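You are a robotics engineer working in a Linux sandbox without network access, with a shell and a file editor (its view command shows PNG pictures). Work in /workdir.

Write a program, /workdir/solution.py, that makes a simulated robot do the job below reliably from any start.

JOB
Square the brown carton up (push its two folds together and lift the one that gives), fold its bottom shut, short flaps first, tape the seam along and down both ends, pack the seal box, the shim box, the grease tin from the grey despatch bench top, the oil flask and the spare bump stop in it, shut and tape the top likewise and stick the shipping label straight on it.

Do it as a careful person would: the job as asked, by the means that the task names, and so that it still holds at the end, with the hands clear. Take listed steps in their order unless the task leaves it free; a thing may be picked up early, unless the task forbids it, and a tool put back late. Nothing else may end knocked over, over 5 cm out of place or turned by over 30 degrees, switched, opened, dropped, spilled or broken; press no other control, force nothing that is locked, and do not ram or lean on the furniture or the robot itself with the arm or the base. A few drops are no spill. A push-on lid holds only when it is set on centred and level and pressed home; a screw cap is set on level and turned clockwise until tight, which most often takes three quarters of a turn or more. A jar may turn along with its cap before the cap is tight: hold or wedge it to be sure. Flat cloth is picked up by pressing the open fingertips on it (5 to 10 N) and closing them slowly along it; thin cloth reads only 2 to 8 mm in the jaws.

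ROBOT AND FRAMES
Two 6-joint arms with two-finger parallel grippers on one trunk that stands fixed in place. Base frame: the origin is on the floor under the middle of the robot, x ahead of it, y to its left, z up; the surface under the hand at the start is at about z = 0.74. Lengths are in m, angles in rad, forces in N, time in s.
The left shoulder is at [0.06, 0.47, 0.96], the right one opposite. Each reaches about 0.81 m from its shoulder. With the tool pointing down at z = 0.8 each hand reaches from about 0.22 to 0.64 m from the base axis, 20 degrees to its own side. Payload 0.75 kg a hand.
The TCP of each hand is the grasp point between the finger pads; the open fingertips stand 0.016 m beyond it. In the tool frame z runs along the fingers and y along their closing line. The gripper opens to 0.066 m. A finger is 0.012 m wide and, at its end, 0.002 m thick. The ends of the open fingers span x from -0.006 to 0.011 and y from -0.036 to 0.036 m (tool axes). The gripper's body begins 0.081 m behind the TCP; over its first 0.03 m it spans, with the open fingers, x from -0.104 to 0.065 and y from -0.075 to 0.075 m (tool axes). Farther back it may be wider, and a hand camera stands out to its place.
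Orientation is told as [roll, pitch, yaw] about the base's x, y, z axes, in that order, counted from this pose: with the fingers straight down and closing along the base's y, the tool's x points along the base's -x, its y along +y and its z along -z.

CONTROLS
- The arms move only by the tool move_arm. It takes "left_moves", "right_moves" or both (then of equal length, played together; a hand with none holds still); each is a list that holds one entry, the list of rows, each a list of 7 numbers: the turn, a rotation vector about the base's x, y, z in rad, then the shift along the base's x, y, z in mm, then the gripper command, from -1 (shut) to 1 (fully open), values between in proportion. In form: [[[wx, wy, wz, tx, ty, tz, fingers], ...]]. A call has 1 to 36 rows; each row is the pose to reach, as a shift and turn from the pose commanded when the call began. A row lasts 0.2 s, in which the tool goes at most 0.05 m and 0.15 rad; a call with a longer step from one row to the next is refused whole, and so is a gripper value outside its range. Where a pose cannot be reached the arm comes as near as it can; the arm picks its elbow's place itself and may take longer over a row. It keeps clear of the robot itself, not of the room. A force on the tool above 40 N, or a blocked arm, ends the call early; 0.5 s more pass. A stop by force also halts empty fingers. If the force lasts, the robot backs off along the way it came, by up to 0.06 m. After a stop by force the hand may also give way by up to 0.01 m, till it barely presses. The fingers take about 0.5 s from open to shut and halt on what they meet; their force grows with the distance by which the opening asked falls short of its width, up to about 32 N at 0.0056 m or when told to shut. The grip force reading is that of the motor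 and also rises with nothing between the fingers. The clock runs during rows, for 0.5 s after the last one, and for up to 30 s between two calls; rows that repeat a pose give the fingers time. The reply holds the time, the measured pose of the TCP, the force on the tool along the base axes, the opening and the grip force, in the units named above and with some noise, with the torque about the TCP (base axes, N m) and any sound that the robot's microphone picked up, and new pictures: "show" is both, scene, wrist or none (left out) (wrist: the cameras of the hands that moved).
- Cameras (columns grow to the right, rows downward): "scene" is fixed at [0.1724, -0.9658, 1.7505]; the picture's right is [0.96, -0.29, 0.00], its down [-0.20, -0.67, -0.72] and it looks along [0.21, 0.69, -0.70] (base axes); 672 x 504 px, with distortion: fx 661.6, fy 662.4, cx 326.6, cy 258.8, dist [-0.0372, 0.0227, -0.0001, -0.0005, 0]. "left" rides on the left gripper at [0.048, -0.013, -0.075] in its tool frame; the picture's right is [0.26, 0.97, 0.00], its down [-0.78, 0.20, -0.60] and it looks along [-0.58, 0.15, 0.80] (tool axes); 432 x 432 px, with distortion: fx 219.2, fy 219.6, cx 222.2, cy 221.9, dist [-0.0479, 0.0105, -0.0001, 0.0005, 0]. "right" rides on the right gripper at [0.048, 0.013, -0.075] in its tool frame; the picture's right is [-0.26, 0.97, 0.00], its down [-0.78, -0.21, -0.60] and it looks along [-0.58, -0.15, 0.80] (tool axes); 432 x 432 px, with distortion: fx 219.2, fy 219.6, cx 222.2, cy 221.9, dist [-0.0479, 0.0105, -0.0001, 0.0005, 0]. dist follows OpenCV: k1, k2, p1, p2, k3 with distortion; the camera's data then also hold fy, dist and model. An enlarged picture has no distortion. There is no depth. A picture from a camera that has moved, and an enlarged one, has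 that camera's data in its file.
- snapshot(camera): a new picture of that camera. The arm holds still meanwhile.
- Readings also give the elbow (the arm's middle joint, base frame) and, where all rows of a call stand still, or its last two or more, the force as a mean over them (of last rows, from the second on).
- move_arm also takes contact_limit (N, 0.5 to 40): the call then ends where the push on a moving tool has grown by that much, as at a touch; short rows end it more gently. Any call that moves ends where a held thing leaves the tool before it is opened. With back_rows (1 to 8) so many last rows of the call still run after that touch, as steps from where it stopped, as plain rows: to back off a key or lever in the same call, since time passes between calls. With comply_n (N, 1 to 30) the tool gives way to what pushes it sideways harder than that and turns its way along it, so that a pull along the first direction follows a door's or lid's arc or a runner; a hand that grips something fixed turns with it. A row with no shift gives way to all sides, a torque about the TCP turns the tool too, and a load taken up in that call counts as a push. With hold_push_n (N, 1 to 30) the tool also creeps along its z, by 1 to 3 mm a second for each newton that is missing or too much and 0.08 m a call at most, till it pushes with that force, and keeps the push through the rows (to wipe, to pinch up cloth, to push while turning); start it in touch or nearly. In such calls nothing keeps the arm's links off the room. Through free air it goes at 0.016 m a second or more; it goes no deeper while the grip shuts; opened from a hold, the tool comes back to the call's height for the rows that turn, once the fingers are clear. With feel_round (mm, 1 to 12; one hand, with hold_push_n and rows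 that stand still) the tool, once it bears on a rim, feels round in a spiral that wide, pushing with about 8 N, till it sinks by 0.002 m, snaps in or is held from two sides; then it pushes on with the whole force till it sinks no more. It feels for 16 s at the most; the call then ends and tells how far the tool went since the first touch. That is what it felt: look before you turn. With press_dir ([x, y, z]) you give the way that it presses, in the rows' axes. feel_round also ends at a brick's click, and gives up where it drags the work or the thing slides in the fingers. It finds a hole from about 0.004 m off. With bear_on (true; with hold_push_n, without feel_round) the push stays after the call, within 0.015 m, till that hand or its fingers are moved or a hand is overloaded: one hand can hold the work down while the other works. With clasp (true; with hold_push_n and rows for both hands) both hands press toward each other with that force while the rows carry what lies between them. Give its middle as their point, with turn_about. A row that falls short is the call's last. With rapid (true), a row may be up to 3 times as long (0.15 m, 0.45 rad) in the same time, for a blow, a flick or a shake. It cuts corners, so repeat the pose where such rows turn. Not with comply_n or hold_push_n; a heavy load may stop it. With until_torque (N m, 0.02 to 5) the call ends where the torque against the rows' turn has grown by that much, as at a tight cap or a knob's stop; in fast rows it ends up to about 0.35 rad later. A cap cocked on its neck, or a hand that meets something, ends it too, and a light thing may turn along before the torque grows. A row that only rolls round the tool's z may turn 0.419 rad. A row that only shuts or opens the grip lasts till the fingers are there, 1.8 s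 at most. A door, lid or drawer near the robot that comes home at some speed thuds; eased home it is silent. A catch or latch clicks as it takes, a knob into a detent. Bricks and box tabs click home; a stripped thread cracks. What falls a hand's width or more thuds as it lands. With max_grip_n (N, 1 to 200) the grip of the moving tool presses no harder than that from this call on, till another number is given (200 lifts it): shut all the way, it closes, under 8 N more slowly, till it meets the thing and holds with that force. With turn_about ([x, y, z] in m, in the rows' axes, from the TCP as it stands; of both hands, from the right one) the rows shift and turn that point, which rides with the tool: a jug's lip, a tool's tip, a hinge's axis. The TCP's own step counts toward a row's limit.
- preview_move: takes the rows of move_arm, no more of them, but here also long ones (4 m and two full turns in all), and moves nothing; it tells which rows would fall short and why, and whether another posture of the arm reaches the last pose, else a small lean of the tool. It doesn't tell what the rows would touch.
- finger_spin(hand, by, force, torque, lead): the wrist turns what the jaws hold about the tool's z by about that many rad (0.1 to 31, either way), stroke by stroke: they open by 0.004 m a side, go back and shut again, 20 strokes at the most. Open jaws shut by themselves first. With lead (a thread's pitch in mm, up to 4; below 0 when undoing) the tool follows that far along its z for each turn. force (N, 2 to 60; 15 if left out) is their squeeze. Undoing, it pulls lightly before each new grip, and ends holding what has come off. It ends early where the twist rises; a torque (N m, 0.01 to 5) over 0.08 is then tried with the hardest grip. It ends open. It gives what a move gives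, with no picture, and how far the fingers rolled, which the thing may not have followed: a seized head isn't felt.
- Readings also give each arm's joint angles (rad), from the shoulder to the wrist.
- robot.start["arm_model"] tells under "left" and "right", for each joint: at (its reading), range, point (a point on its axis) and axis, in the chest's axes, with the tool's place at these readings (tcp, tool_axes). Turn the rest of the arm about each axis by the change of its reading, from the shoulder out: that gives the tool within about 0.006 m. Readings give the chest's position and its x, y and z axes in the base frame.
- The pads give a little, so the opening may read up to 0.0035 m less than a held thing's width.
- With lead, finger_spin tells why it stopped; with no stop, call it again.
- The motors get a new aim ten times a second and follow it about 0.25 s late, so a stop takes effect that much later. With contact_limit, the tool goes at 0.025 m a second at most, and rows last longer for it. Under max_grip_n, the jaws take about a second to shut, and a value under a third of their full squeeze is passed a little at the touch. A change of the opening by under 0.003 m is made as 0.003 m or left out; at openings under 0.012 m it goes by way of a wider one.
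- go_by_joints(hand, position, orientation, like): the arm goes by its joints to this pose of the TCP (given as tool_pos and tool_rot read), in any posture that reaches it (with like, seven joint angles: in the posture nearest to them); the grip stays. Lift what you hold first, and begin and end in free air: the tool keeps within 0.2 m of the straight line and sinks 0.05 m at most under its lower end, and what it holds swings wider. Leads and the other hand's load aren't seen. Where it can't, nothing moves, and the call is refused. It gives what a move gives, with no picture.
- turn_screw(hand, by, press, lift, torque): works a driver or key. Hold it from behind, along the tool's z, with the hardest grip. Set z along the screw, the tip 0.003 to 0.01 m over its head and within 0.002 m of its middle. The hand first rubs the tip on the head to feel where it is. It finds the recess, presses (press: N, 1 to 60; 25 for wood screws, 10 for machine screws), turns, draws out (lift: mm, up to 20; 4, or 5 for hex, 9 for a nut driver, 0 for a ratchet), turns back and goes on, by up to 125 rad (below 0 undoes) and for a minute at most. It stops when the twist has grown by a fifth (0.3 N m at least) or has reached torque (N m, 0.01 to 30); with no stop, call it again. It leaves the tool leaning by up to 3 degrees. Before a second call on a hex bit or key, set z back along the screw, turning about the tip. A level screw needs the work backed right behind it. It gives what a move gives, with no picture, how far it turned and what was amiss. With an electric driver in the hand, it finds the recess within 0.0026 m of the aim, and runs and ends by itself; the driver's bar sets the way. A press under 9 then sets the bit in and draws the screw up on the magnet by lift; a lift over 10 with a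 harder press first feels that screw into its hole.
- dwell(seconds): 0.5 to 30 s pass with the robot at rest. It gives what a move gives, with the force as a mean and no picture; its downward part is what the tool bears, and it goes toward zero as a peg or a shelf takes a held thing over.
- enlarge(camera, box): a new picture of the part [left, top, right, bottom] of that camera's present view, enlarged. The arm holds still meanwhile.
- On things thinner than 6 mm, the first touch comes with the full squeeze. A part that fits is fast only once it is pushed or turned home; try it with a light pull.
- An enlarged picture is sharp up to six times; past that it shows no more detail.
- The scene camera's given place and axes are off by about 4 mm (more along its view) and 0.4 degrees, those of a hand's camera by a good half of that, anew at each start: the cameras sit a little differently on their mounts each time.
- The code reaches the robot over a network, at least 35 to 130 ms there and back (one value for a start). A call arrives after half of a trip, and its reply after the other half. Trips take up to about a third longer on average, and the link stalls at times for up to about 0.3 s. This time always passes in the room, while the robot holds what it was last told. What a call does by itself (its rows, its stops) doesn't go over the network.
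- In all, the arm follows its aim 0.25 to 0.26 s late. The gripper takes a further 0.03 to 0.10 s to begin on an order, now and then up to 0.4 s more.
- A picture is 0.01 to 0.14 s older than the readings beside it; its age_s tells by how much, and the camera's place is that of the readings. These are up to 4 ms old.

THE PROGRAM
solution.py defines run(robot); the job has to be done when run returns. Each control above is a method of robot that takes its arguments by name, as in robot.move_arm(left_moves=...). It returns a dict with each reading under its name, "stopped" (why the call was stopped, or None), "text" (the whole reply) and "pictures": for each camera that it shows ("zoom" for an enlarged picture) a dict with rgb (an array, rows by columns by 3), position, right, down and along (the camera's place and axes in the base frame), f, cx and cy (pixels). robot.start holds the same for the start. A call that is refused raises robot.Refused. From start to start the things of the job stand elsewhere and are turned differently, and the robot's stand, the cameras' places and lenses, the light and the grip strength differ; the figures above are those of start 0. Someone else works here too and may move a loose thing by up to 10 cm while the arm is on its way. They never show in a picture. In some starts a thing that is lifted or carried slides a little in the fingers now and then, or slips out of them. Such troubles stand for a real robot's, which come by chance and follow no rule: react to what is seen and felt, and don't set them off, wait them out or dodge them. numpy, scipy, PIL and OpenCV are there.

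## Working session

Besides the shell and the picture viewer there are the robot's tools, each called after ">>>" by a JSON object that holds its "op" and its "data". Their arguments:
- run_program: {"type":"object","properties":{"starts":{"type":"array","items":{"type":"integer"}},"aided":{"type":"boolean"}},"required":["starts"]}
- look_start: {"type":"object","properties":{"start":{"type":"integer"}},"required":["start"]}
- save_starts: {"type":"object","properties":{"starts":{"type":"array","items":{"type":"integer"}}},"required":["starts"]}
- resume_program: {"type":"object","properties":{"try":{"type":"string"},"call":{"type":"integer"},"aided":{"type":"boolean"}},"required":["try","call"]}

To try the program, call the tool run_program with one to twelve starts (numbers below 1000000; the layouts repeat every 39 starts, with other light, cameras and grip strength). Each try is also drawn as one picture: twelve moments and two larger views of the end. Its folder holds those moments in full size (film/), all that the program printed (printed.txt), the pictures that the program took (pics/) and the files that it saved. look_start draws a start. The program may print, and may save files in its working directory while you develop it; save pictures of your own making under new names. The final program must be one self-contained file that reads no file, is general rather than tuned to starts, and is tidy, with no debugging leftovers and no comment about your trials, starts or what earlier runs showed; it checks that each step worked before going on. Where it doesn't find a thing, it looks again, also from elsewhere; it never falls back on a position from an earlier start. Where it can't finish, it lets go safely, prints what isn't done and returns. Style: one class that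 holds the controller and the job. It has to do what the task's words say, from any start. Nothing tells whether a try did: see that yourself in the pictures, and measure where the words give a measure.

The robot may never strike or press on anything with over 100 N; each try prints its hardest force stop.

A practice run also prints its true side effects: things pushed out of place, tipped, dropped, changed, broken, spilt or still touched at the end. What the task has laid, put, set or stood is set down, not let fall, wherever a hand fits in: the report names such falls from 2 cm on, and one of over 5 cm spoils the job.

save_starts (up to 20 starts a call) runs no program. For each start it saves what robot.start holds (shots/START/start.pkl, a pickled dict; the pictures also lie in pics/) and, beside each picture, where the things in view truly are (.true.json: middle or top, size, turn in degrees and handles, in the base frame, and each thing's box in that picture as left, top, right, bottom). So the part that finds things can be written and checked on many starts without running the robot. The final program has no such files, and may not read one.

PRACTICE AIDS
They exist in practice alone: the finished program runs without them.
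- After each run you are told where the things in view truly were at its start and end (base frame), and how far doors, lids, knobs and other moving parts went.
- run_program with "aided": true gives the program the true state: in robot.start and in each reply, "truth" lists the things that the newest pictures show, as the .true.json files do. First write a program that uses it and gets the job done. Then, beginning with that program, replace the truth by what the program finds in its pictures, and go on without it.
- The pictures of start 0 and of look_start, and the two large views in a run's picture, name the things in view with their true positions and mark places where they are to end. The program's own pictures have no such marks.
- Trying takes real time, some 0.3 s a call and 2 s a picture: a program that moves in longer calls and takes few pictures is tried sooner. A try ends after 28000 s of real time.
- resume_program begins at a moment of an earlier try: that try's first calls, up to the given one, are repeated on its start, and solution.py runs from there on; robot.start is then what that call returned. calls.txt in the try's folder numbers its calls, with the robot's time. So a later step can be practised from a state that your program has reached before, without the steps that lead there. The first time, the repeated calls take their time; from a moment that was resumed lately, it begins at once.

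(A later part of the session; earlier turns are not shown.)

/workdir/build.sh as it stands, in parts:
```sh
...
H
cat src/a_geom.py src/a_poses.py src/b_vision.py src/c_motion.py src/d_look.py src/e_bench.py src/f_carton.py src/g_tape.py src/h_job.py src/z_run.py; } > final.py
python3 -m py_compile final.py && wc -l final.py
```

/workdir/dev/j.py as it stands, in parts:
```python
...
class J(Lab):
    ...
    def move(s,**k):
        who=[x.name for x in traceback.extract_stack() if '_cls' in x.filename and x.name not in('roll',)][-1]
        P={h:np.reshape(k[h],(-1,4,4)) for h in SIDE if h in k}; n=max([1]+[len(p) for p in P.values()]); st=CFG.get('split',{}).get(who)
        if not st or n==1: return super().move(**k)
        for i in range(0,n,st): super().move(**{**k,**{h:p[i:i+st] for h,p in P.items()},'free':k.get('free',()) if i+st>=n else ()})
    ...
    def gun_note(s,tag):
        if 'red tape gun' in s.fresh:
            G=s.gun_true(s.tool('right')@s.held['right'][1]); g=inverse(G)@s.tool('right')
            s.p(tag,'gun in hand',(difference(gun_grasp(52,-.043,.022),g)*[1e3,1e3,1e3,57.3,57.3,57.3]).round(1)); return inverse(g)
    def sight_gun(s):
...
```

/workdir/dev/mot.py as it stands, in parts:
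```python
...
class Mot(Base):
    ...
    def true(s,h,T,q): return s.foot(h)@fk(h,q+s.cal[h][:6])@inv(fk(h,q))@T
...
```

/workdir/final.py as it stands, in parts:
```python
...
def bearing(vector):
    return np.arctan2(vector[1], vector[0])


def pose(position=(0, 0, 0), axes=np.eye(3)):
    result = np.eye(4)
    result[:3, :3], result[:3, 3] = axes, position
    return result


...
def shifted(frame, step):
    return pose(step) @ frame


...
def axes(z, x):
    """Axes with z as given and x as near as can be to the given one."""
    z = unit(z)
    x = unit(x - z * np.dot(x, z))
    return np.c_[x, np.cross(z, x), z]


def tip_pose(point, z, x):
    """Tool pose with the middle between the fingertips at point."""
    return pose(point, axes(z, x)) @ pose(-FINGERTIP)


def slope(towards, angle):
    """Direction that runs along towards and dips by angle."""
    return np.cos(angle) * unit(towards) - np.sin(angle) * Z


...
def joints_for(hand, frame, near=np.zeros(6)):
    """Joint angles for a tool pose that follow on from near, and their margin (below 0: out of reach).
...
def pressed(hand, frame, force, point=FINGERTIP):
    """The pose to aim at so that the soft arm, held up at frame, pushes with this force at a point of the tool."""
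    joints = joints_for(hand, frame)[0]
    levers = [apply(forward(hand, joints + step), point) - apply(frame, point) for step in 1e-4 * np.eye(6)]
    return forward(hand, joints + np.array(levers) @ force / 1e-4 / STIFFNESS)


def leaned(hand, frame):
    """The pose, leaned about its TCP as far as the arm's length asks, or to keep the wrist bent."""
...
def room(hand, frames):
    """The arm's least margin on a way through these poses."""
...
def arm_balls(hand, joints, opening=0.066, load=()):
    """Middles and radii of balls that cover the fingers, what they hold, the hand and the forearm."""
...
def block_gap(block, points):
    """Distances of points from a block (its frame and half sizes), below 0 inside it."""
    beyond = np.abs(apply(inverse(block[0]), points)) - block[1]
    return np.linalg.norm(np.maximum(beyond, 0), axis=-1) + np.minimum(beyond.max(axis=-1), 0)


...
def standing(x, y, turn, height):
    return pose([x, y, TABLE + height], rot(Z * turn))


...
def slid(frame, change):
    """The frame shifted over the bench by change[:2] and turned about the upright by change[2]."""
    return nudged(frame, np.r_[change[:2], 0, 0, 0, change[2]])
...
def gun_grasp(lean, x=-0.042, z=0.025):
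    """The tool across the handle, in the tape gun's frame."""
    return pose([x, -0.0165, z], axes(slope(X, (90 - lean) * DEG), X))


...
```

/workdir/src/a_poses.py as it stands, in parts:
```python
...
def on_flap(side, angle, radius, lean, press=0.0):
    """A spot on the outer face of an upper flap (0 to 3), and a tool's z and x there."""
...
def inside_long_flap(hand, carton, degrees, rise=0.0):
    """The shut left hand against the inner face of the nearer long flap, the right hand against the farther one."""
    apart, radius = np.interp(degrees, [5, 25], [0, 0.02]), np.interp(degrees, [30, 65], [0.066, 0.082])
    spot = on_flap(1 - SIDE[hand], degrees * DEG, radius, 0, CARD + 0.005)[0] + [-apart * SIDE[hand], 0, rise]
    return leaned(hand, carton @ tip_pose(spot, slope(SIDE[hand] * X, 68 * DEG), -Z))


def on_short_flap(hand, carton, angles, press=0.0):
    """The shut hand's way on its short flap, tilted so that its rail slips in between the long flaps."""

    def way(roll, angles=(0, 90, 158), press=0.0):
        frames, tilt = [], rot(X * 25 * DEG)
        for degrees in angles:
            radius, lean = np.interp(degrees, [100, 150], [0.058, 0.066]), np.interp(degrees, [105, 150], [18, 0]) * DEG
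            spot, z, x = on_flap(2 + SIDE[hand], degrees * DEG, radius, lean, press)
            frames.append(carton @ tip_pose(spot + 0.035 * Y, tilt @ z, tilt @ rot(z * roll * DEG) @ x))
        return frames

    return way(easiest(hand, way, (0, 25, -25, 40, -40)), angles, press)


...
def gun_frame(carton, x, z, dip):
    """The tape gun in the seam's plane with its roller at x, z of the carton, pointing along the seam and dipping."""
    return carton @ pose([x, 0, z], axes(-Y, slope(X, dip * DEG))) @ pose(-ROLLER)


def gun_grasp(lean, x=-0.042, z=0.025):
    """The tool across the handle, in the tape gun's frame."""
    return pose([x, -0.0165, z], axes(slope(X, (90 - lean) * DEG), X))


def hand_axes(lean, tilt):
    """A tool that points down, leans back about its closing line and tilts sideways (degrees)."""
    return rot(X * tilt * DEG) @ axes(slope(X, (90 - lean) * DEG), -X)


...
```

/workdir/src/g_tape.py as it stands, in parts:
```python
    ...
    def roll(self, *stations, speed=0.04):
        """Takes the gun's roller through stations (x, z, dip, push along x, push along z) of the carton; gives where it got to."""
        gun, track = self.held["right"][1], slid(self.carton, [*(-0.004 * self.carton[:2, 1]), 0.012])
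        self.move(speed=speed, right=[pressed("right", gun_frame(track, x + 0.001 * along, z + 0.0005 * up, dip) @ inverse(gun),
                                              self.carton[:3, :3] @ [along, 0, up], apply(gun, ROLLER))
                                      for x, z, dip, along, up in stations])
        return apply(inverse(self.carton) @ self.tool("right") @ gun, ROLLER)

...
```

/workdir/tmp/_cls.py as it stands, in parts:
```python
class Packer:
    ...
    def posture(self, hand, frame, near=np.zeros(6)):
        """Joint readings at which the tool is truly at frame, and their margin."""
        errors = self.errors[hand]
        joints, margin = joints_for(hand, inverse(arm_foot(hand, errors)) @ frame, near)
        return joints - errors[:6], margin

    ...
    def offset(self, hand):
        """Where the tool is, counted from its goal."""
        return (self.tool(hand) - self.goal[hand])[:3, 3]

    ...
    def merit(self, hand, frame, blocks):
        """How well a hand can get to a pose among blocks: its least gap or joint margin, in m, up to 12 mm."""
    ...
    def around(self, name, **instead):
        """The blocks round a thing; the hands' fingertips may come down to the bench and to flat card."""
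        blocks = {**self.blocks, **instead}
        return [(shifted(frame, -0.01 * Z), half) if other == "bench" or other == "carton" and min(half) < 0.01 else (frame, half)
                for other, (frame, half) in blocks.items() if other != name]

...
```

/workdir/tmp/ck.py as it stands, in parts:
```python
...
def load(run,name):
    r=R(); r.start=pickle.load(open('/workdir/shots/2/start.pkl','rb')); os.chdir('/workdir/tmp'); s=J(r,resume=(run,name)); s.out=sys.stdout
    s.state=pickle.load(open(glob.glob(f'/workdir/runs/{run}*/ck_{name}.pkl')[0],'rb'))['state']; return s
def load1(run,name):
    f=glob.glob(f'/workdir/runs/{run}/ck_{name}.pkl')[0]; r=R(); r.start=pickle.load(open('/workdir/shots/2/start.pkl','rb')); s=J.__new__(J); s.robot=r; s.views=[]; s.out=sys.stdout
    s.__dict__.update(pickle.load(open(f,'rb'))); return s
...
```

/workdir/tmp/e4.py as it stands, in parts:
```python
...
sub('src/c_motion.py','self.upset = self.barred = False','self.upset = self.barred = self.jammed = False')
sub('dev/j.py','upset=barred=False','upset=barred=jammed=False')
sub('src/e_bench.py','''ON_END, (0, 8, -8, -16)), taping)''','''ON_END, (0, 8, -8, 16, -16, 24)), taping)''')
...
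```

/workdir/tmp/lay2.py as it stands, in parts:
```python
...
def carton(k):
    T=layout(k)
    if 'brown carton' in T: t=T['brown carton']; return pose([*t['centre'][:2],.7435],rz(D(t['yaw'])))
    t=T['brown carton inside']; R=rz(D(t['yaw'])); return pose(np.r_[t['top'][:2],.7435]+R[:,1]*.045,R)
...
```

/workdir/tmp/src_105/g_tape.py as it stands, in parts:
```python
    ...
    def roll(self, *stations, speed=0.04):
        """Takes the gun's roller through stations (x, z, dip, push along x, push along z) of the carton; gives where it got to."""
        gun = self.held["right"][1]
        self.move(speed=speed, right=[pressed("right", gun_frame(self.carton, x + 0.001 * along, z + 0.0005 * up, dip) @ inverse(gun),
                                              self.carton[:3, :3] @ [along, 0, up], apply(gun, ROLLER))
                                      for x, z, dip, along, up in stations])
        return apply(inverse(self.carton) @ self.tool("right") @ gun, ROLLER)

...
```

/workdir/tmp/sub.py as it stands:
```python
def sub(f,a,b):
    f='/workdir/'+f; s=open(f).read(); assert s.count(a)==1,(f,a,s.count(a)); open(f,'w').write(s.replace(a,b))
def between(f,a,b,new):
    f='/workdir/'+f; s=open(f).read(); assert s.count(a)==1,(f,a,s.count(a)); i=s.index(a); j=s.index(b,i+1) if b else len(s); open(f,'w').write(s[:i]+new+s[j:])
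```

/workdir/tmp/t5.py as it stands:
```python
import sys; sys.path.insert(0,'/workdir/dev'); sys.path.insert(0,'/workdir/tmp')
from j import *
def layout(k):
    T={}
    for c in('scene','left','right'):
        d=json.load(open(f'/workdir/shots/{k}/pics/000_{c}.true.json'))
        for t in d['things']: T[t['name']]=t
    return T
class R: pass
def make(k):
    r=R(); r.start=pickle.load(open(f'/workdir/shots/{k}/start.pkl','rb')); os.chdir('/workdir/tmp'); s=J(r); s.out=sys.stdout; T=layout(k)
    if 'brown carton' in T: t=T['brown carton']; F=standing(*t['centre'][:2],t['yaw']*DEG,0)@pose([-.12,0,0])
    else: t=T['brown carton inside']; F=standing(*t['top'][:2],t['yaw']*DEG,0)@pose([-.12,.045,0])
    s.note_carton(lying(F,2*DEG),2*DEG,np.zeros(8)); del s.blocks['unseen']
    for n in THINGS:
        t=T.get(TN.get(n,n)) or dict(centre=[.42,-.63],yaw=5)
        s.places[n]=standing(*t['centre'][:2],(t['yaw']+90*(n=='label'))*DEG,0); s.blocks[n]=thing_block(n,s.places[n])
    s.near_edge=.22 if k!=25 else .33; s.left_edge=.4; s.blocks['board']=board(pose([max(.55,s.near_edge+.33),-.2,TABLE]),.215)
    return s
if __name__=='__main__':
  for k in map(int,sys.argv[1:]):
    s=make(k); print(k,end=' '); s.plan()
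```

```bash
cd /workdir; cat > rolls.sh <<'E'
for d in $(ls -d runs/$1_* | sort -V); do grep -E "locate|sight|true roller|tape \[|roll \[" $d/log.txt | sed 's/^\[[0-9 ]*\] *//' | python3 -c "
import sys,re
num=lambda s:[float(x) for x in re.findall(r'-?\d+\.?\d*',s)]
o=''
for l in sys.stdin:
    if l.startswith('locate'): e=num(l.split('err')[1])[:4]
    elif l.startswith('sight'): o+=f'\n  loc {e[1]:.0f} {e[3]:.0f} gun {num(l.split(\"err\")[1])[1]:.0f} y:'; n=0
    elif l.startswith('roll'): r=num(l)
    elif l.startswith('true'):
        v=num(l)
        if r[1] in(.009,.016,.045) or r[0] in(.04,-.1) or r[2]==88: o+=f' {v[1]:.0f}'
        if n==0 or r[1]==.016: c=f' carton {v[-4]:.0f} {v[-3]:.0f} {v[-1]}'
        if n==0: c0=c
        n+=1
        if r[0]==-.07: o+=c0+' ->'+c[7:]
    elif l.startswith('tape'): o+=' '+l.strip()[5:]
print('$d'[5:],o)"; done
E
bash rolls.sh 107; cd tmp; cat > t38.py <<'E'
from ck import *
for run in ('107_start15','107_start17','107_start21'):
    f=sorted(glob.glob(f'/workdir/runs/{run}/ck_t[0-9]*.pkl'),key=lambda f:int(f.split('ck_t')[1][:-4])); f=[x for x in f if int(x.split('ck_t')[1][:-4])>250][0]
    s=load1(run,f.split('ck_')[1][:-4]); P=s.places['tape gun']; print(run,P[:2,3],bearing(P[:,0])/DEG,'offset',s.offset('right'))
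    for lean in (50,40,35,30,25,20,10):
        G=P@gun_grasp(lean); print('  ',lean,round(s.merit('right',G,s.around('tape gun')),3),*[f"{s.posture('right',f)[0][3:].round(1)} {s.posture('right',f)[1]:.2f}" for f in (G,G@pose(-.04*Z),G@pose(-.09*Z),leaned('right',G@pose(-.09*Z)))])
E
python3 t38.py; grep -B4 "finger came down" ../runs/107_start21/log.txt | cut -c1-150;  grep -B5 -A3 "not gripped prop" ../runs/107_start21/log.txt | cut -c1-150
```

```text
107_start0 
  loc -6 -0 gun -3 y: -5 -3 -2 -2 -6 -9 -4 carton -7 2 -0.0 -> -7 1 -0.0 [1. 1. 1.]
  loc -6 -0 gun -3 y: -6 -3 -4 -4 -6 -8 -6 carton -6 3 0.4 -> -7 3 0.3 [1. 1. 1.]
107_start15 
107_start16 
  loc 5 0 gun 7 y: -2 -1 1 3 1 -1 -0 carton -0 -7 -0.0 -> 0 -9 0.1 [1. 1. 1.]
  loc 6 -0 gun 9 y: -3 -2 2 -1 -3 -4 -4 carton 1 -7 0.0 -> 1 -7 0.0 [1. 1. 1.]
107_start17 
107_start18 
  loc 0 -0 gun 1 y: -1 -2 -0 -9 -3 -7 -3 carton 1 0 -0.2 -> -0 -1 -0.1 [1. 1. 1.]
  loc 2 -0 gun 0 y: -1 -6 -2 -2 -3 -6 -5 carton 2 -1 0.2 -> 1 -1 0.1 [1. 1. 1.]
107_start19 
  loc 1 0 gun -5 y: -2 -2 5 -3 -27 -30 -23 carton 7 3 -0.1 -> 7 0 -0.2 [1.   0.05 0.  ] [1.   0.05 0.  ]
  loc 3 -0 gun -6 y: 0 4 6 -4 2 -2 0 carton 7 1 0.1 -> 7 1 0.2 [1. 1. 1.]
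  loc 2 -0 gun -4 y: -5 -1 2 -5 -3 -7 -4 carton 8 4 0.0 -> 8 4 -0.0 [1. 1. 1.]
107_start20 
  loc -7 0 gun -5 y: -7 -6 -4 -4 -5 -9 -6 carton -1 8 -0.3 -> -1 5 -0.3 [1. 1. 1.]
  loc -6 0 gun -2 y: -6 -3 -1 -4 -6 -10 -6 carton -0 7 -0.4 -> -0 7 -0.4 [1. 1. 1.]
107_start21 
107_start15 [ 0.498 -0.443] 1.0 offset [-0.001 -0.001 -0.001]
   50 -1 [-3.2  0.7 -0.1] -0.06 [-3.1  0.7 -0.1] -0.06 [-3.1  0.7 -0.1] -0.05 [-3.1  0.7 -0.1] -0.05
   40 -1 [-3.1  0.4 -0.1] -0.05 [-3.1  0.4 -0.1] -0.04 [-3.1  0.2 -0.1] -0.01 [-0.1  0.4 -3.2] -0.04
   35 -1 [-3.1  0.3 -0.1] -0.04 [-3.1  0.2 -0.1] -0.02 [-2.9  0.1 -0.3] -0.15 [-0.1  0.4 -3.2] -0.04
   30 -1 [-3.1  0.1 -0.1] -0.10 [-2.6  0.  -0.6] -0.18 [-0.1  0.1 -3.1] -0.08 [-0.1  0.3 -3.2] -0.04
   25 -1 [-0.2  0.1 -3. ] -0.15 [-0.1  0.2 -3.1] -0.06 [-0.1  0.3 -3.1] -0.04 [-0.1  0.3 -3.2] -0.05
   20 -1 [-0.1  0.2 -3.2] -0.04 [-0.1  0.3 -3.2] -0.05 [-0.1  0.4 -3.2] -0.06 [-0.1  0.4 -3.2] -0.06
   10 -1 [-0.   0.5 -3.2] -0.07 [-0.   0.6 -3.2] -0.07 [-0.   0.7 -3.2] -0.07 [-0.   0.7 -3.2] -0.07
107_start17 [ 0.423 -0.579] -15.000000000000002 offset [0.    0.    0.001]
   50 0.001 [2.9 0.9 0. ] 0.06 [2.9 0.9 0. ] 0.09 [2.8 0.8 0.1] 0.17 [2.8 0.8 0.1] 0.17
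   40 0.001 [2.9 0.6 0.1] 0.08 [2.8 0.5 0.1] 0.13 [2.7 0.3 0.3] 0.10 [2.7 0.3 0.3] 0.10
   35 0.003 [2.9 0.4 0.1] 0.11 [2.8 0.3 0.2] 0.08 [2.2 0.1 0.7] -0.07 [0.1 0.4 2.9] 0.16
   30 -1 [2.8 0.2 0.2] 0.01 [2.5 0.1 0.5] -0.08 [0.6 0.1 2.4] -0.09 [0.1 0.4 2.9] 0.15
   25 -1 [2.4 0.1 0.6] -0.13 [0.6 0.1 2.4] -0.12 [0.1 0.3 2.8] 0.04 [0.1 0.4 2.9] 0.14
   20 -1 [0.3 0.1 2.7] -0.10 [0.1 0.2 2.9] 0.01 [0.  0.4 3. ] 0.12 [0.  0.4 3. ] 0.12
   10 -1 [-0.   0.4  3.1] 0.04 [-0.1  0.5  3.1] 0.03 [-0.1  0.7  3.1] 0.03 [-0.1  0.7  3.1] 0.03
107_start21 [ 0.4   -0.499] 6.0 offset [-0.049 -0.005  0.075]
   50 0.002 [ 2.7  1.  -0.1] 0.36 [ 2.6  0.9 -0. ] 0.24 [2.3 0.8 0.1] 0.13 [2.3 0.8 0.1] 0.13
   40 0.005 [2.7 0.6 0.1] 0.40 [2.5 0.6 0.2] 0.31 [2.  0.4 0.6] 0.23 [2.  0.4 0.6] 0.23
   35 0.007 [2.6 0.5 0.2] 0.26 [2.4 0.4 0.4] 0.17 [1.6 0.3 1. ] 0.11 [1.6 0.3 1. ] 0.11
   30 0.003 [2.5 0.3 0.3] 0.11 [2.  0.3 0.7] 0.04 [1.1 0.3 1.7] 0.07 [0.8 0.3 2. ] 0.12
   25 -1 [2.2 0.2 0.7] -0.02 [1.3 0.2 1.5] -0.03 [0.6 0.3 2.2] 0.12 [0.6 0.3 2.2] 0.12
   20 -1 [1.3 0.1 1.6] -0.08 [0.6 0.2 2.2] 0.02 [0.3 0.4 2.5] 0.22 [0.3 0.4 2.5] 0.22
   10 0.002 [0.2 0.3 2.7] 0.10 [0.1 0.5 2.7] 0.24 [0.1 0.7 2.8] 0.30 [0.1 0.7 2.8] 0.30
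[291 494] text right hand out of reach, approached as far as the arm can: row 1 (row 1: the arm would meet the robot's body; short by 0.024 m and 0.08
[292 495] text right hand out of reach, approached as far as the arm can: row 1 (row 1: the arm would meet the robot's body; short by 0.025 m and 0.08
[294 496] find tape gun [ 0.4   -0.499] 6 err [ 1. -1.] 1 
[295 498] text right hand out of reach, approached as far as the arm can: row 1 (row 1: the arm would meet the robot's body; short by 0.009 m and 0.03
[295 498] RECOVER a finger came down on the tape gun ['attempt', 'seal', 'take_gun', 'pick']
[106 166] set_down left grease tin [0.295 0.34 ]
[114 178] find shim box [0.565 0.079] 92 err [-0. -1.] -1 
[118 184] find shim box [0.565 0.081] 92 err [-0.  1.] -1 
[123 189] find shim box [0.565 0.08 ] 92 err [0. 0.] -1 
[127 198] find shim box [0.588 0.077] 89 err [-2.  0.] -1 
[128 200] RECOVER the shim box was not gripped properly ['attempt', 'park', 'take_item']
[128 200] L [0.566 0.077 0.775] e[ 4. -3.  8.] F[-8  5  4] o0.0101 R [ 0.26  -0.481  1.061] e[-0. -1.  1.] F[-2 -1  0] o0.0661
[136 209] locate [ 0.371 -0.15 ] -90 err [ 1. -0. -1.  0.] moved [-0.  0.  0.] th 2/2 [0 0 0 0] [0 0 0 0 0 0 0 0]
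[136 209]   share 1.00
```

```bash
cd /workdir; grep -A12 -m1 "roll \[ 0.1.. *0.066 88" runs/107_start19/log.txt | cut -c1-140 | head -7; python3 - <<'E'
import sys; sys.path.insert(0,'tmp')
from sub import *
sub('src/g_tape.py','''        gun, track = self.held["right"][1], slid(self.carton, [*(-0.004 * self.carton[:2, 1]), 0.012])
        self.move(speed=speed, right=[pressed("right", gun_frame(track, x''','''        gun = self.held["right"][1]
        self.move(speed=speed, right=[pressed("right", gun_frame(self.carton, x''')
between('src/a_poses.py','def gun_grasp(','def hand_axes(','''def gun_grasp(lean, tilt=0):
    """The tool across the handle, in the tape gun's frame; it leans back and tilts sideways (degrees)."""
    return pose([-0.042, -0.0165, 0.025], rot(X * tilt * DEG) @ axes(slope(X, (90 - lean) * DEG), X))


def raising(place, grasp):
    """The tool's way as it raises the gun's handle until the gun hangs at its lean in the fingers, and on up."""
    frame, pivot = place @ grasp, (GUN_LEAN + 5) * DEG - np.arcsin(grasp[0, 2])
    way = [shifted(frame, place[:3, :3] @ [1 - np.cos(angle), 0, np.sin(angle)] * 0.19) for angle in np.linspace(0, pivot, 4)]
    return way + [leaned("right", shifted(way[-1], 0.05 * Z))]


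''')
between('src/a_poses.py','    apart, radius = np.interp(degrees, [5, 25]','def on_short_flap(','''    apart, radius = np.interp(degrees, [5, 25, 50], [0, 0.02, 0.03]), np.interp(degrees, [30, 65], [0.066, 0.082])
    spot = on_flap(1 - SIDE[hand], degrees * DEG, radius, 0, CARD + 0.005)[0] + [-apart * SIDE[hand], 0, rise]
    return leaned(hand, carton @ tip_pose(spot, slope(SIDE[hand] * X, np.interp(degrees, [25, 50], [68, 48]) * DEG), -Z))


''')
sub('dev/j.py',"gun_grasp(52,-.043,.022)","gun_grasp(52)")
E
cd tmp; cat > t39.py <<'E'
from ck import *
s=load1('107_start21','short1'); s.errors={c:np.zeros(18) for c in CAMERAS}
for C in (standing(.35,-.09,-35*DEG,ON_FLAPS),standing(.35,-.05,-83*DEG,ON_END)):
  out=[]
  for d in (-32,0,12,20,30,40,50,65):
    B=[arm_balls(h,joints_for(h,inside_long_flap(h,C,d))[0],0) for h in SIDE]
    out.append(f"{d}:{(np.linalg.norm(B[0][0][:,None]-B[1][0],axis=2)-B[0][1][:,None]-B[1][1]).min()*1e3:.0f}/{min(joints_for(h,inside_long_flap(h,C,d))[1] for h in SIDE):.2f}")
  print(*out)
guns={}
for f in glob.glob('/workdir/shots/*/pics/*.true.json'):
    for t in json.load(open(f))['things']:
        if t['name']=='red tape gun': guns[int(f.split('/')[3])%39]=t
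s.blocks={k:v for k,v in s.blocks.items() if k in('bench','stand','right shoulder')}; blocks=s.around('tape gun')
def worth(P,lean,tilt):
    g=gun_grasp(lean,tilt); way=[leaned('right',P@g@pose(-.09*Z)),P@g@pose(-.04*Z)]+raising(P,g)
    gap=min((block_gap(b,m)-r).min() for f in way[:3] for m,r in [arm_balls('right',joints_for('right',f)[0])] for b in blocks[1:])
    m,r=arm_balls('right',joints_for('right',way[2])[0]); low=(block_gap(blocks[0],m)-r).min()
    return room('right',way),gap,low
for k in sorted(guns):
    t=guns[k]; P=standing(*t['centre'][:2],t['yaw']*DEG,0)
    W={(l,ti):worth(P,l,ti) for l in (40,30,20,10,0) for ti in (0,8,-8,15,-15)}
    b=max(W,key=lambda c:min(W[c][0],.15,W[c][1]/.035*.15,W[c][2]*30)-.0006*(40-c[0])-.003*abs(c[1]))
    print(k,P[:2,3].round(2),t['yaw'],b,np.round(W[b],3),end=' | ' if k%2==0 else '\n')
E
python3 t39.py
```

```text
[287 496]   roll [ 0.107  0.066 88.     0.    -7.   ] -> [119.  -8.  58.] o0.0227
[288 496]       true roller [133.  -3.  56.] dip 82 axle [-0.01 -1.    0.  ] carton [ 7.  3. -1.] -0.1
[289 500] text heard: rip
[289 500]   roll [ 0.04   0.066 80.    -1.    -8.   ] -> [34. -2. 64.] o0.0219
[290 500]       true roller [ 32. -27.  66.] dip 81 axle [-0.02 -0.99  0.14] carton [ 7.  2. -0.] -0.2
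[294 517] text heard: snap
[294 517]   roll [-0.1    0.066 35.    -1.    -6.5  ] -> [-108.   -5.   60.] o0.0221
-32:-13/0.20 0:-7/0.24 12:-1/0.23 20:6/0.23 30:23/0.20 40:30/0.24 50:47/0.35 65:34/0.49
-32:95/0.35 0:44/0.58 12:45/0.64 20:45/0.68 30:49/0.61 40:30/0.41 50:47/0.26 65:34/0.27
16 [ 0.42 -0.69] 23.0 (40, 0) [0.553 0.121 0.023] | 
```

```bash
cd /workdir && wc -l src/* && cat src/a_poses* && cat dev/cfg.json
```

```text
   370 src/a_geom.py
   232 src/a_poses.py
   245 src/b_vision.py
   194 src/c_motion.py
   198 src/d_look.py
   248 src/e_bench.py
   275 src/f_carton.py
   136 src/g_tape.py
   172 src/h_job.py
     4 src/z_run.py
  2074 total
# ---------------------------------------------------------------- poses of the hands at work


def at_left_fold(fold, x, z, dip):
    """The left fingertips on the bench as a stop for the flat carton's left fold."""
    return fold @ tip_pose([x - 0.006 * np.sin(dip), 0, z + 0.006 * np.cos(dip)], slope(X, dip), X)


def at_right_fold(fold, corner, gap, lift=0.0):
    """The right fingertips against the right fold, which has risen with the walls."""
    spot = [LENGTH + WIDTH * np.cos(corner) + gap + 0.005, 0, WIDTH * np.sin(corner) + lift + 0.0015]
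    return fold @ tip_pose(spot, slope(-X, 74 * DEG), -Z)


def hooked(fold, corner, push=0.0, lift=0.0):
    """The right hand with one finger on either side of the risen fold."""
    dip = 68 * DEG
    spot = np.array([LENGTH + WIDTH * np.cos(corner) - 0.066 / np.sin(dip) - push, 0, 2 * CARD + WIDTH * np.sin(corner) + lift])
    return fold @ tip_pose(spot + 0.033 * np.array([np.sin(dip), 0, -np.cos(dip)]), slope(-X, dip), -Y)


def on_blank(hand, folds, x):
    """The way of an open hand that rides on the flat carton, x from its left fold."""

    def way(across):
        return [leaned(hand, fold @ tip_pose([x, 0, 0.015], slope([SIDE[hand], across, 0], 68 * DEG), -Z)) for fold in folds]

    return way(easiest(hand, way, (0.6, 0, -0.6, -1.5)))


def at_end_wall(hand, carton, spot, tilt, gap=0.0, roll=1):
    """Open fingertips on the hand's own end wall, in line with a spot inside the carton."""
    reach = LENGTH / 2 + CARD + gap + 0.006 * abs(np.sin(tilt))
    return carton @ tip_pose(spot - SIDE[hand] * reach * X, slope(SIDE[hand] * X, tilt), -roll * Z)


def standing_up(tube, place):
    """The way of the lying carton through the air on to its far flaps at a place."""
    way, start = [tube], tube @ pose(axes=rot(-X * np.pi / 2))
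    for angle in np.linspace(0, np.pi / 2, 7):
        frame = blend(start, place, angle / (np.pi / 2)) @ pose(axes=rot(X * (np.pi / 2 - angle)))
        frame[2, 3] = TABLE + (WIDTH / 2 + CARD) * np.cos(angle) + ON_FLAPS * np.sin(angle)
        way.append(shifted(frame, 0.02 * Z))
    return way + [frame]


def turning_over(start, end):
    """The way of the carton from its open flaps onto its shut end, rolling in the air."""
    middle = at_height(end, 0.185)
    rolled = round(np.arctan2(start[2, 1], start[2, 2]) / (np.pi / 2)) * 90
    way = [start, shifted(start, 0.02 * Z)] + [middle @ pose(axes=rot(X * roll * DEG)) for roll in range(rolled, 181, 18)]
    end = end @ pose(axes=rot(X * np.pi))
    return way + [blend(way[-1], shifted(end, 0.015 * Z), share) for share in (0.33, 0.67, 1)] + [end]


def on_flap(side, angle, radius, lean, press=0.0):
    """A spot on the outer face of an upper flap (0 to 3), and a tool's z and x there."""
    out, short = heading((side - 1) * np.pi / 2), side % 2
    z, x = -np.sin(lean) * out - np.cos(lean) * Z, np.sin(lean) * Z - np.cos(lean) * out
    run, face = np.cos(angle) * Z - np.sin(angle) * out, np.cos(angle) * out + np.sin(angle) * Z
    crease = out * (LENGTH if short else WIDTH) / 2 + Z * CREASE[short]
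    return crease + radius * run + face * (CARD + 0.006 * abs(x @ face) - press), z, x


def round_flap(hand, carton, angle=0.0, back=0.0):
    """The hand round its own end of the upright long flap that is nearer to the robot."""
    spot = on_flap(0, angle, 0.04, 0, CARD / 2)[0] - 0.09 * SIDE[hand] * X
    return carton @ tip_pose(spot, rot(-X * angle) @ slope(SIDE[hand] * X, 58 * DEG), -Z) @ pose(-back * Z)


def on_lid(hand, carton):
    """An open hand on top of the shut carton."""
    x, towards = {"left": (-0.106, -5), "right": (0.098, 155)}[hand]
    return leaned(hand, carton @ tip_pose([x, 0, ON_END + 0.003], slope(heading(towards * DEG), 65 * DEG), -Z))


def inside_long_flap(hand, carton, degrees, rise=0.0):
    """The shut left hand against the inner face of the nearer long flap, the right hand against the farther one."""
    apart, radius = np.interp(degrees, [5, 25, 50], [0, 0.02, 0.03]), np.interp(degrees, [30, 65], [0.066, 0.082])
    spot = on_flap(1 - SIDE[hand], degrees * DEG, radius, 0, CARD + 0.005)[0] + [-apart * SIDE[hand], 0, rise]
    return leaned(hand, carton @ tip_pose(spot, slope(SIDE[hand] * X, np.interp(degrees, [25, 50], [68, 48]) * DEG), -Z))


def on_short_flap(hand, carton, angles, press=0.0):
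    """The shut hand's way on its short flap, tilted so that its rail slips in between the long flaps."""

    def way(roll, angles=(0, 90, 158), press=0.0):
        frames, tilt = [], rot(X * 25 * DEG)
        for degrees in angles:
            radius, lean = np.interp(degrees, [100, 150], [0.058, 0.066]), np.interp(degrees, [105, 150], [18, 0]) * DEG
            spot, z, x = on_flap(2 + SIDE[hand], degrees * DEG, radius, lean, press)
            frames.append(carton @ tip_pose(spot + 0.035 * Y, tilt @ z, tilt @ rot(z * roll * DEG) @ x))
        return frames

    return way(easiest(hand, way, (0, 25, -25, 40, -40)), angles, press)


def bending(side, carton, degrees, rest):
    """The force that bends an upper flap so far from the angle at which it rests."""
    face = np.cos(degrees * DEG) * heading((side - 1) * np.pi / 2) + np.sin(degrees * DEG) * Z
    return -np.interp(degrees - rest, [0, 12, 40], [0, 2.4, 3.8]) * carton[:3, :3] @ face


def on_long_flap(hand, carton, degrees, press=0.0):
    """The shut right hand on its long flap; the open left hand on its own, and at last astride the seam."""
    angle = degrees * DEG
    if hand == "right":
        spot, z, _ = on_flap(0, angle, 0.056, 12 * DEG, press + 0.004 * np.cos(angle))
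        return carton @ tip_pose(spot + 0.005 * X, rot(Y * 25 * DEG) @ z, -X)
    roll = rot(-X * np.interp(degrees, [0, 55, 90], [5, 25, 0]) * DEG)
    spot = on_flap(2, angle, 0.054, 0, press)[0] - 0.006 * np.cos(angle) * np.array([0, np.cos(angle), np.sin(angle)])
    return carton @ pose(spot - 0.026 * X - 0.033 * roll[:, 1], roll @ axes(slope(X, 53 * DEG), -Z)) @ pose(-FINGERTIP)


def beside_seam(carton, press):
    """The left hand on the shut carton, clear of the tape gun's track."""
    return carton @ tip_pose([-0.03, 0.064, ON_END + 0.003 - press], slope(-Y, 55 * DEG), -Y)


def gun_frame(carton, x, z, dip):
    """The tape gun in the seam's plane with its roller at x, z of the carton, pointing along the seam and dipping."""
    return carton @ pose([x, 0, z], axes(-Y, slope(X, dip * DEG))) @ pose(-ROLLER)


def gun_grasp(lean, tilt=0):
    """The tool across the handle, in the tape gun's frame; it leans back and tilts sideways (degrees)."""
    return pose([-0.042, -0.0165, 0.025], rot(X * tilt * DEG) @ axes(slope(X, (90 - lean) * DEG), X))


def raising(place, grasp):
    """The tool's way as it raises the gun's handle until the gun hangs at its lean in the fingers, and on up."""
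    frame, pivot = place @ grasp, (GUN_LEAN + 5) * DEG - np.arcsin(grasp[0, 2])
    way = [shifted(frame, place[:3, :3] @ [1 - np.cos(angle), 0, np.sin(angle)] * 0.19) for angle in np.linspace(0, pivot, 4)]
    return way + [leaned("right", shifted(way[-1], 0.05 * Z))]


def hand_axes(lean, tilt):
    """A tool that points down, leans back about its closing line and tilts sideways (degrees)."""
    return rot(X * tilt * DEG) @ axes(slope(X, (90 - lean) * DEG), -X)


def into_slot(carton, name, held=None):
    """The way of the tool down to an item's place in the carton, for an item held at that frame of the tool.

    The hand is tilted and weaves, so that the fingers, the low and the high end of its rail pass the flaps' edges in turn.
    """
    (x, y, z), lean = SLOTS[name]
    turn, half = hand_axes(lean, 24 * np.sign(y)), np.array(THINGS[name][:3]) * [1, 1, 0.5]
    held = pose(FINGERTIP, hand_axes(lean, 0).T) @ pose(-half[2] * Z) if held is None else held
    points = apply(held, CUBE * half + half[2] * Z) @ turn.T
    end = np.array([x - points[:, 0].mean(), y - turn[1] @ FINGERTIP, z + 0.002 - CREASE[1] - points[:, 2].min()])
    rail = ON_FLAPS + 0.083 * turn[2, 2]
    weave = [(-0.01, ON_FLAPS + 0.06), (-0.01, ON_FLAPS + 0.015), (0.011, rail + 0.058), (0.011, rail + 0.022),
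             (-0.011, rail + 0.002), (-0.011, rail - 0.036), (0, end[2] + 0.008), (0, end[2])]
    return [carton @ pose([end[0], end[1] + aside * np.sign(y), max(height, end[2])], turn) for aside, height in weave]


def pinching(frame, point, dip, swing):
    """A hand with one finger under and one over a sheet that slopes by dip, swung aside in that plane (degrees)."""
    return frame @ pose(point, axes(slope(X, dip * DEG), Y) @ rot(Y * swing * DEG)) @ pose(-FINGERTIP)


def peeling(label, swing):
    """The left hand's way to the label's edge that overhangs the feeder, and up from there."""
    return [pinching(label, [x, 0, z], 20, swing) for x, z in ((-0.085, 0.075), (-0.045, 0.075), (-0.055, 0.095), (-0.075, 0.155))]


def laying(carton, swing):
    """The left hand's way down to the carton with the drooping label, and away from it."""
    stations = (-0.029, 0.095), (-0.029, 0.06), (-0.037, 0.04), (-0.044, 0.02), (-0.047, 0.008), (-0.073, 0.014), (-0.13, 0.06)
    return [pinching(carton, [x, LABEL_Y, ON_END + z], 25, swing) for x, z in stations]


def dabbing(carton, x, y, z):
    """The shut right hand over a spot of the label."""
    return carton @ tip_pose([x, LABEL_Y + y, ON_END + z], slope([-0.3, 1, 0], 65 * DEG), X)


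# ---------------------------------------------------------------- the room that the work needs


def sweep(poses, points):
    """Middles and radii of balls that cover these hand poses and carton points, and the arms' least margin."""
    middles, radii, least = [np.reshape(points, (-1, 3))], [np.zeros(np.size(points) // 3)], np.inf
    for hand, frame in poses:
        joints, margin = joints_for(hand, frame)
        balls = arm_balls(hand, joints)
        middles, radii, least = middles + [balls[0]], radii + [balls[1]], min(least, margin)
    return np.concatenate(middles), np.concatenate(radii), least


def clasps(frame, spot, tilt):
    return [(hand, at_end_wall(hand, frame, spot, tilt * DEG, 0.025, -1)) for hand in SIDE]


def squaring(fold):
    poses = [("left", at_left_fold(fold, -0.01, 0, dip * DEG)) for dip in (51, 66)] + [("right", at_right_fold(fold, 0, 0.012))]
    poses += [("right", hooked(fold, degrees * DEG, -0.02)) for degrees in (20, 135)]
    points = [carton_points(lying(fold, corner), corner) for corner in np.array([2, 130]) * DEG]
    return sweep(poses + clasps(lying(fold, np.pi / 2), STANDING_SPOT, 0), points)


def taping(place):
    poses, held, low = [], gun_grasp(GUN_LEAN), at_height(place, ON_END)
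    for carton in (low, at_height(place, ON_FLAPS)):
        poses += [(hand, round_flap(hand, carton)) for hand in SIDE]
        poses += [(hand, on_long_flap(hand, carton, degrees)) for hand in SIDE for degrees in (0, 55, 90)]
        poses += [("left", beside_seam(carton, 0)), ("right", gun_frame(carton, 0.14, 0, 90) @ held)]
        poses += [("right", gun_frame(carton, x, z, dip) @ held) for x, z, dip in ((0.14, 0.1, 90), (-0.145, 0.06, 35), (-0.14, 0, 35), (-0.16, 0, 56))]
    gun = [apply(gun_frame(low, x, 0, dip), GUN_BALLS[:, :3] + [0.02, 0.04, 0]) for x, dip in ((0.14, 90), (-0.16, 56))]
    return sweep(poses, np.concatenate([carton_points(low, flaps=np.r_[OPEN, SHUT]), *gun]))


def packing(place):
    low, high = at_height(place, ON_END), at_height(place, ON_FLAPS)
    poses = [("left", frame) for name in SLOTS for frame in into_slot(low, name)[3::4]]
    poses += [(hand, frame) for hand in SIDE for carton in (low, high) for frame in on_short_flap(hand, carton, (0, 150))]
    way = turning_over(low, low)
    poses += clasps(high, STANDING_SPOT, 8) + clasps(way[-1], TURNING_SPOT, -25) + clasps(way[7], TURNING_SPOT, 0)
    return sweep(poses, carton_points(low, flaps=np.r_[OPEN, SHUT]))


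def labelling(label, swing, place):
    """The room for labelling; its margin also counts the gap between the carton and the hand that peels the label."""
    shut = np.r_[SHUT, SHUT]
    middles, radii, at_feeder = sweep([("left", frame) for frame in peeling(label, swing)], [])
    gap = (block_gap(carton_block(place, np.pi / 2, shut), middles) - radii).min()
    poses = [("left", frame) for frame in laying(place, swing)] + [("right", dabbing(place, x, 0, 0)) for x in (-0.044, 0.04)]
    middles, radii, least = sweep(poses, carton_points(place, flaps=shut))
    return middles, radii, min(least, at_feeder, 9 * gap)


{"fatal":6,"rolls":2}
```

```bash
cd /workdir && cat src/g_tape.py
```

```text
    # ------------------------------------------------------------ taping

    def take_gun(self):
        """Raises the tape gun's handle in a light grip, so that it pivots to a steep lean in the fingers, then grips it hard."""

        def choose(place):
            blocks = self.around("tape gun")
            return max((gun_grasp(lean) for lean in (40, 35, 30, 25, 20)), key=lambda grasp: self.merit("right", place @ grasp, blocks))

        self.pick("tape gun", "right", choose, 12)
        self.gun_picked = self.places["tape gun"] @ inverse(self.held["right"][1])
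        if not self.holds("right"):
            self.release("right", 0.02)
            raise Trouble("the tape gun was not gripped")
        pivot = (GUN_LEAN + 5) * DEG - np.arccos(-self.gun_picked[2, 2])
        self.move(speed=0.05, rest=3, right=self.raised("right", 0.19 * np.sin(pivot)))
        self.move(grip={"right": -1}, rest=6, options={"max_grip_n": 200})
        self.move(speed=0.08, free=["right"], right=self.raised("right", 0.12))
        self.held["right"] = "tape gun", inverse(gun_grasp(GUN_LEAN))

    def sight_gun(self):
        """Holds the tape gun over the carton's far end, and sees how it has come to sit in the fingers."""
        for station in ((0.16, 0.105), (0.13, 0.095), (0.18, 0.12)):
            grasp = inverse(self.held["right"][1])
            self.travel(right=leaned("right", gun_frame(self.carton, *station, 90) @ grasp))
            views, tool = [self.picture("left"), self.picture("scene")], self.tool("right")
            x, score = fit_shape(views, [self.eye(view) for view in views], lambda x: tape_boxes(tool @ inverse(nudged(grasp, x))),
                                 ("tape", "red"), [0.008, 0.002, 0.005, 0.01, 0.25, 0.01])
            if score > 0.4:
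                self.held["right"] = "tape gun", inverse(nudged(grasp, x))
                return score
        raise Trouble("the tape gun was not seen in the hand")

    def return_gun(self):
        """Lays the tape gun back; its head comes down first and turns it level in the fingers."""
        self.withdraw("left")
        self.travel(right=leaned("right", shifted(self.gun_picked, 0.13 * Z)))
        self.move(free=["right"], right=leaned("right", shifted(self.gun_picked, 0.06 * Z)))
        self.move(speed=0.03, right=self.gun_picked)
        self.held["right"] = "tape gun", inverse(self.gun_picked) @ self.places["tape gun"]
        self.release("right", 0.022)
        self.move(free=["right"], right=[self.back_off("right", 0.025), leaned("right", shifted(self.back_off("right", 0.025), 0.1 * Z))])

    def roll(self, *stations, speed=0.04):
        """Takes the gun's roller through stations (x, z, dip, push along x, push along z) of the carton; gives where it got to."""
        gun = self.held["right"][1]
        self.move(speed=speed, right=[pressed("right", gun_frame(self.carton, x + 0.001 * along, z + 0.0005 * up, dip) @ inverse(gun),
                                              self.carton[:3, :3] @ [along, 0, up], apply(gun, ROLLER))
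                                      for x, z, dip, along, up in stations])
        return apply(inverse(self.carton) @ self.tool("right") @ gun, ROLLER)

    def tape_far_end(self):
        """Rolls the tape up the far end, feeling for the wall and its edge, and on to the top."""
        self.roll((AT_END + 0.022, AT_TOP + 0.025, 90, 0, 0), (AT_END + 0.018, 0.016, 90, 0, 0), speed=0.08)
        self.rest_free(["right"])
        wall = self.roll((AT_END + 0.005, 0.009, 90, 0, 0), (AT_END, 0.009, 90, -2.5, 0), speed=0.025)[0]
        self.roll((wall, 0.009, 90, -4.5, 0), (wall, 0.045, 90, -4.5, 0), speed=0.03)
        for z in np.arange(-0.012, 0.03, 0.005):
            if self.roll((wall, AT_TOP + z, 90, -3.5, 0), speed=0.03)[0] < wall - 0.018:
                break
        else:
            raise Trouble("the roller did not get over the far edge")
        self.roll((wall - 0.027, AT_TOP, 88, 0, -7), speed=0.025)
        if self.roll((0.04, AT_TOP, 80, -1, -8))[0] > 0.075:
            raise Trouble("the roller does not run along the seam")

    def tape_near_end(self):
        """Rolls the tape on along the seam and down the near end, and cuts it there."""
        level = self.roll((-0.03, AT_TOP, 60, -1, -7), (-0.08, AT_TOP, 36, -1, -6.5), (-0.1, AT_TOP, 35, -1, -6.5))[2]
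        for x in np.arange(-0.115, -0.165, -0.005):
            x, _, z = self.roll((x, AT_TOP, 35, -1, -6), speed=0.03)
            if z < level - 0.0065:
                break
        else:
            raise Trouble("the roller did not get over the near edge")
        wall = self.roll((x, 0.044, 35, 1, 0), (x + 0.003, 0.044, 35, 3, 0), speed=0.03)[0]
        self.roll((wall, 0.044, 35, 5, 0), (wall, 0.016, 35, 5, 0), speed=0.03)
        self.roll((wall, 0.017, 56, 3.5, 0))
        self.roll((-0.16, 0.017, 56, 0, 0), (-0.162, 0.095, 56, 0, 0), (-0.07, 0.125, 66, 0, 0), speed=0.06)
        self.rest_free(["right"])

    def run_tape(self):
        """Tapes the seam and both ends, while the left hand holds the carton: astride the seam, then beside it."""
        carton = self.carton
        self.tape_far_end()
        lifted = on_long_flap("left", carton, 90, -0.012)
        self.move(speed=0.06, free=["left"], left=[lifted, shifted(lifted, carton[:3, :3] @ [-0.02, 0, 0.028])])
        self.move(free=["left"], left=beside_seam(carton, -0.025))
        self.move(speed=0.05, left=[beside_seam(carton, 0.003), pressed("left", beside_seam(carton, 0.003), -12 * Z)])
        self.tape_near_end()
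        self.move(speed=0.06, free=["left"], left=[beside_seam(carton, -0.012), leaned("left", shifted(beside_seam(carton, 0), 0.08 * Z + 0.05 * carton[:3, 1]))])

    def tape_shares(self):
        """How much of the far end's upper part, of the seam and of the near end's upper part is seen to be taped."""
        carton, views = self.carton, []
        for hand, end in (("right", 1), ("left", -1)):
            target = apply(carton, [end * (LENGTH / 2 - 0.01), 0, ON_END - 0.01])
            places = [target + carton[:3, :3] @ [end * out, SIDE[hand] * aside, up]
                      for out, aside, up in ((0.17, 0.04, 0.17), (0.15, 0.1, 0.17), (0.12, 0.16, 0.17), (0.09, 0.16, 0.22))]
            views += self.look(hand, target, places)
        views.append(self.picture("scene"))
        down = np.linspace([LENGTH / 2 + CARD, 0, ON_END - 0.012], [LENGTH / 2 + CARD, 0, ON_END - 0.036], 6)
        seam = np.linspace([-0.106, 0, ON_END], [0.106, 0, ON_END], 40)
        shares = []
        for line, normal in ((down, X), (seam, Z), (down * [-1, 1, 1], -X)):
            points = apply(carton, line[:, None] + np.array([-0.006, 0.006, -0.06, -0.05, 0.05, 0.06])[:, None] * Y)
            taped = np.zeros((len(line), 2), bool)
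            for view in views:
                eye = self.eye(view)
                if unit(eye[:3, 3] - points[0, 0]) @ carton[:3, :3] @ normal > 0.15:
                    saturation = sample(view["saturation"], project(view, eye, points))
                    taped |= saturation[:, :2] > max(0.45, np.median(saturation[:, 2:]) + 0.1)
            shares.append(taped.all(axis=1).mean())
        return np.array(shares)

    def taped(self):
        return self.flaps[[0, 2]].min() > 75 * DEG and (self.tape_shares() >= [0.8, 0.92, 0.8]).all()

    def seal(self):
        """Folds the long flaps over the short ones and tapes them."""
        if self.taped():
            return
        if self.jammed:
            self.shift(packing, self.pack_place)
            self.fold_short_flaps()
        self.shift(taping, self.work_place)
        self.fold_long_flaps()
        self.spot("tape gun")
        self.take_gun()
        self.sight_gun()
        self.run_tape()
        self.return_gun()
        self.locate(corner=0.03, flaps=0.02)
        if not self.taped():
            raise Trouble("the tape does not cover the seam and both ends")
```

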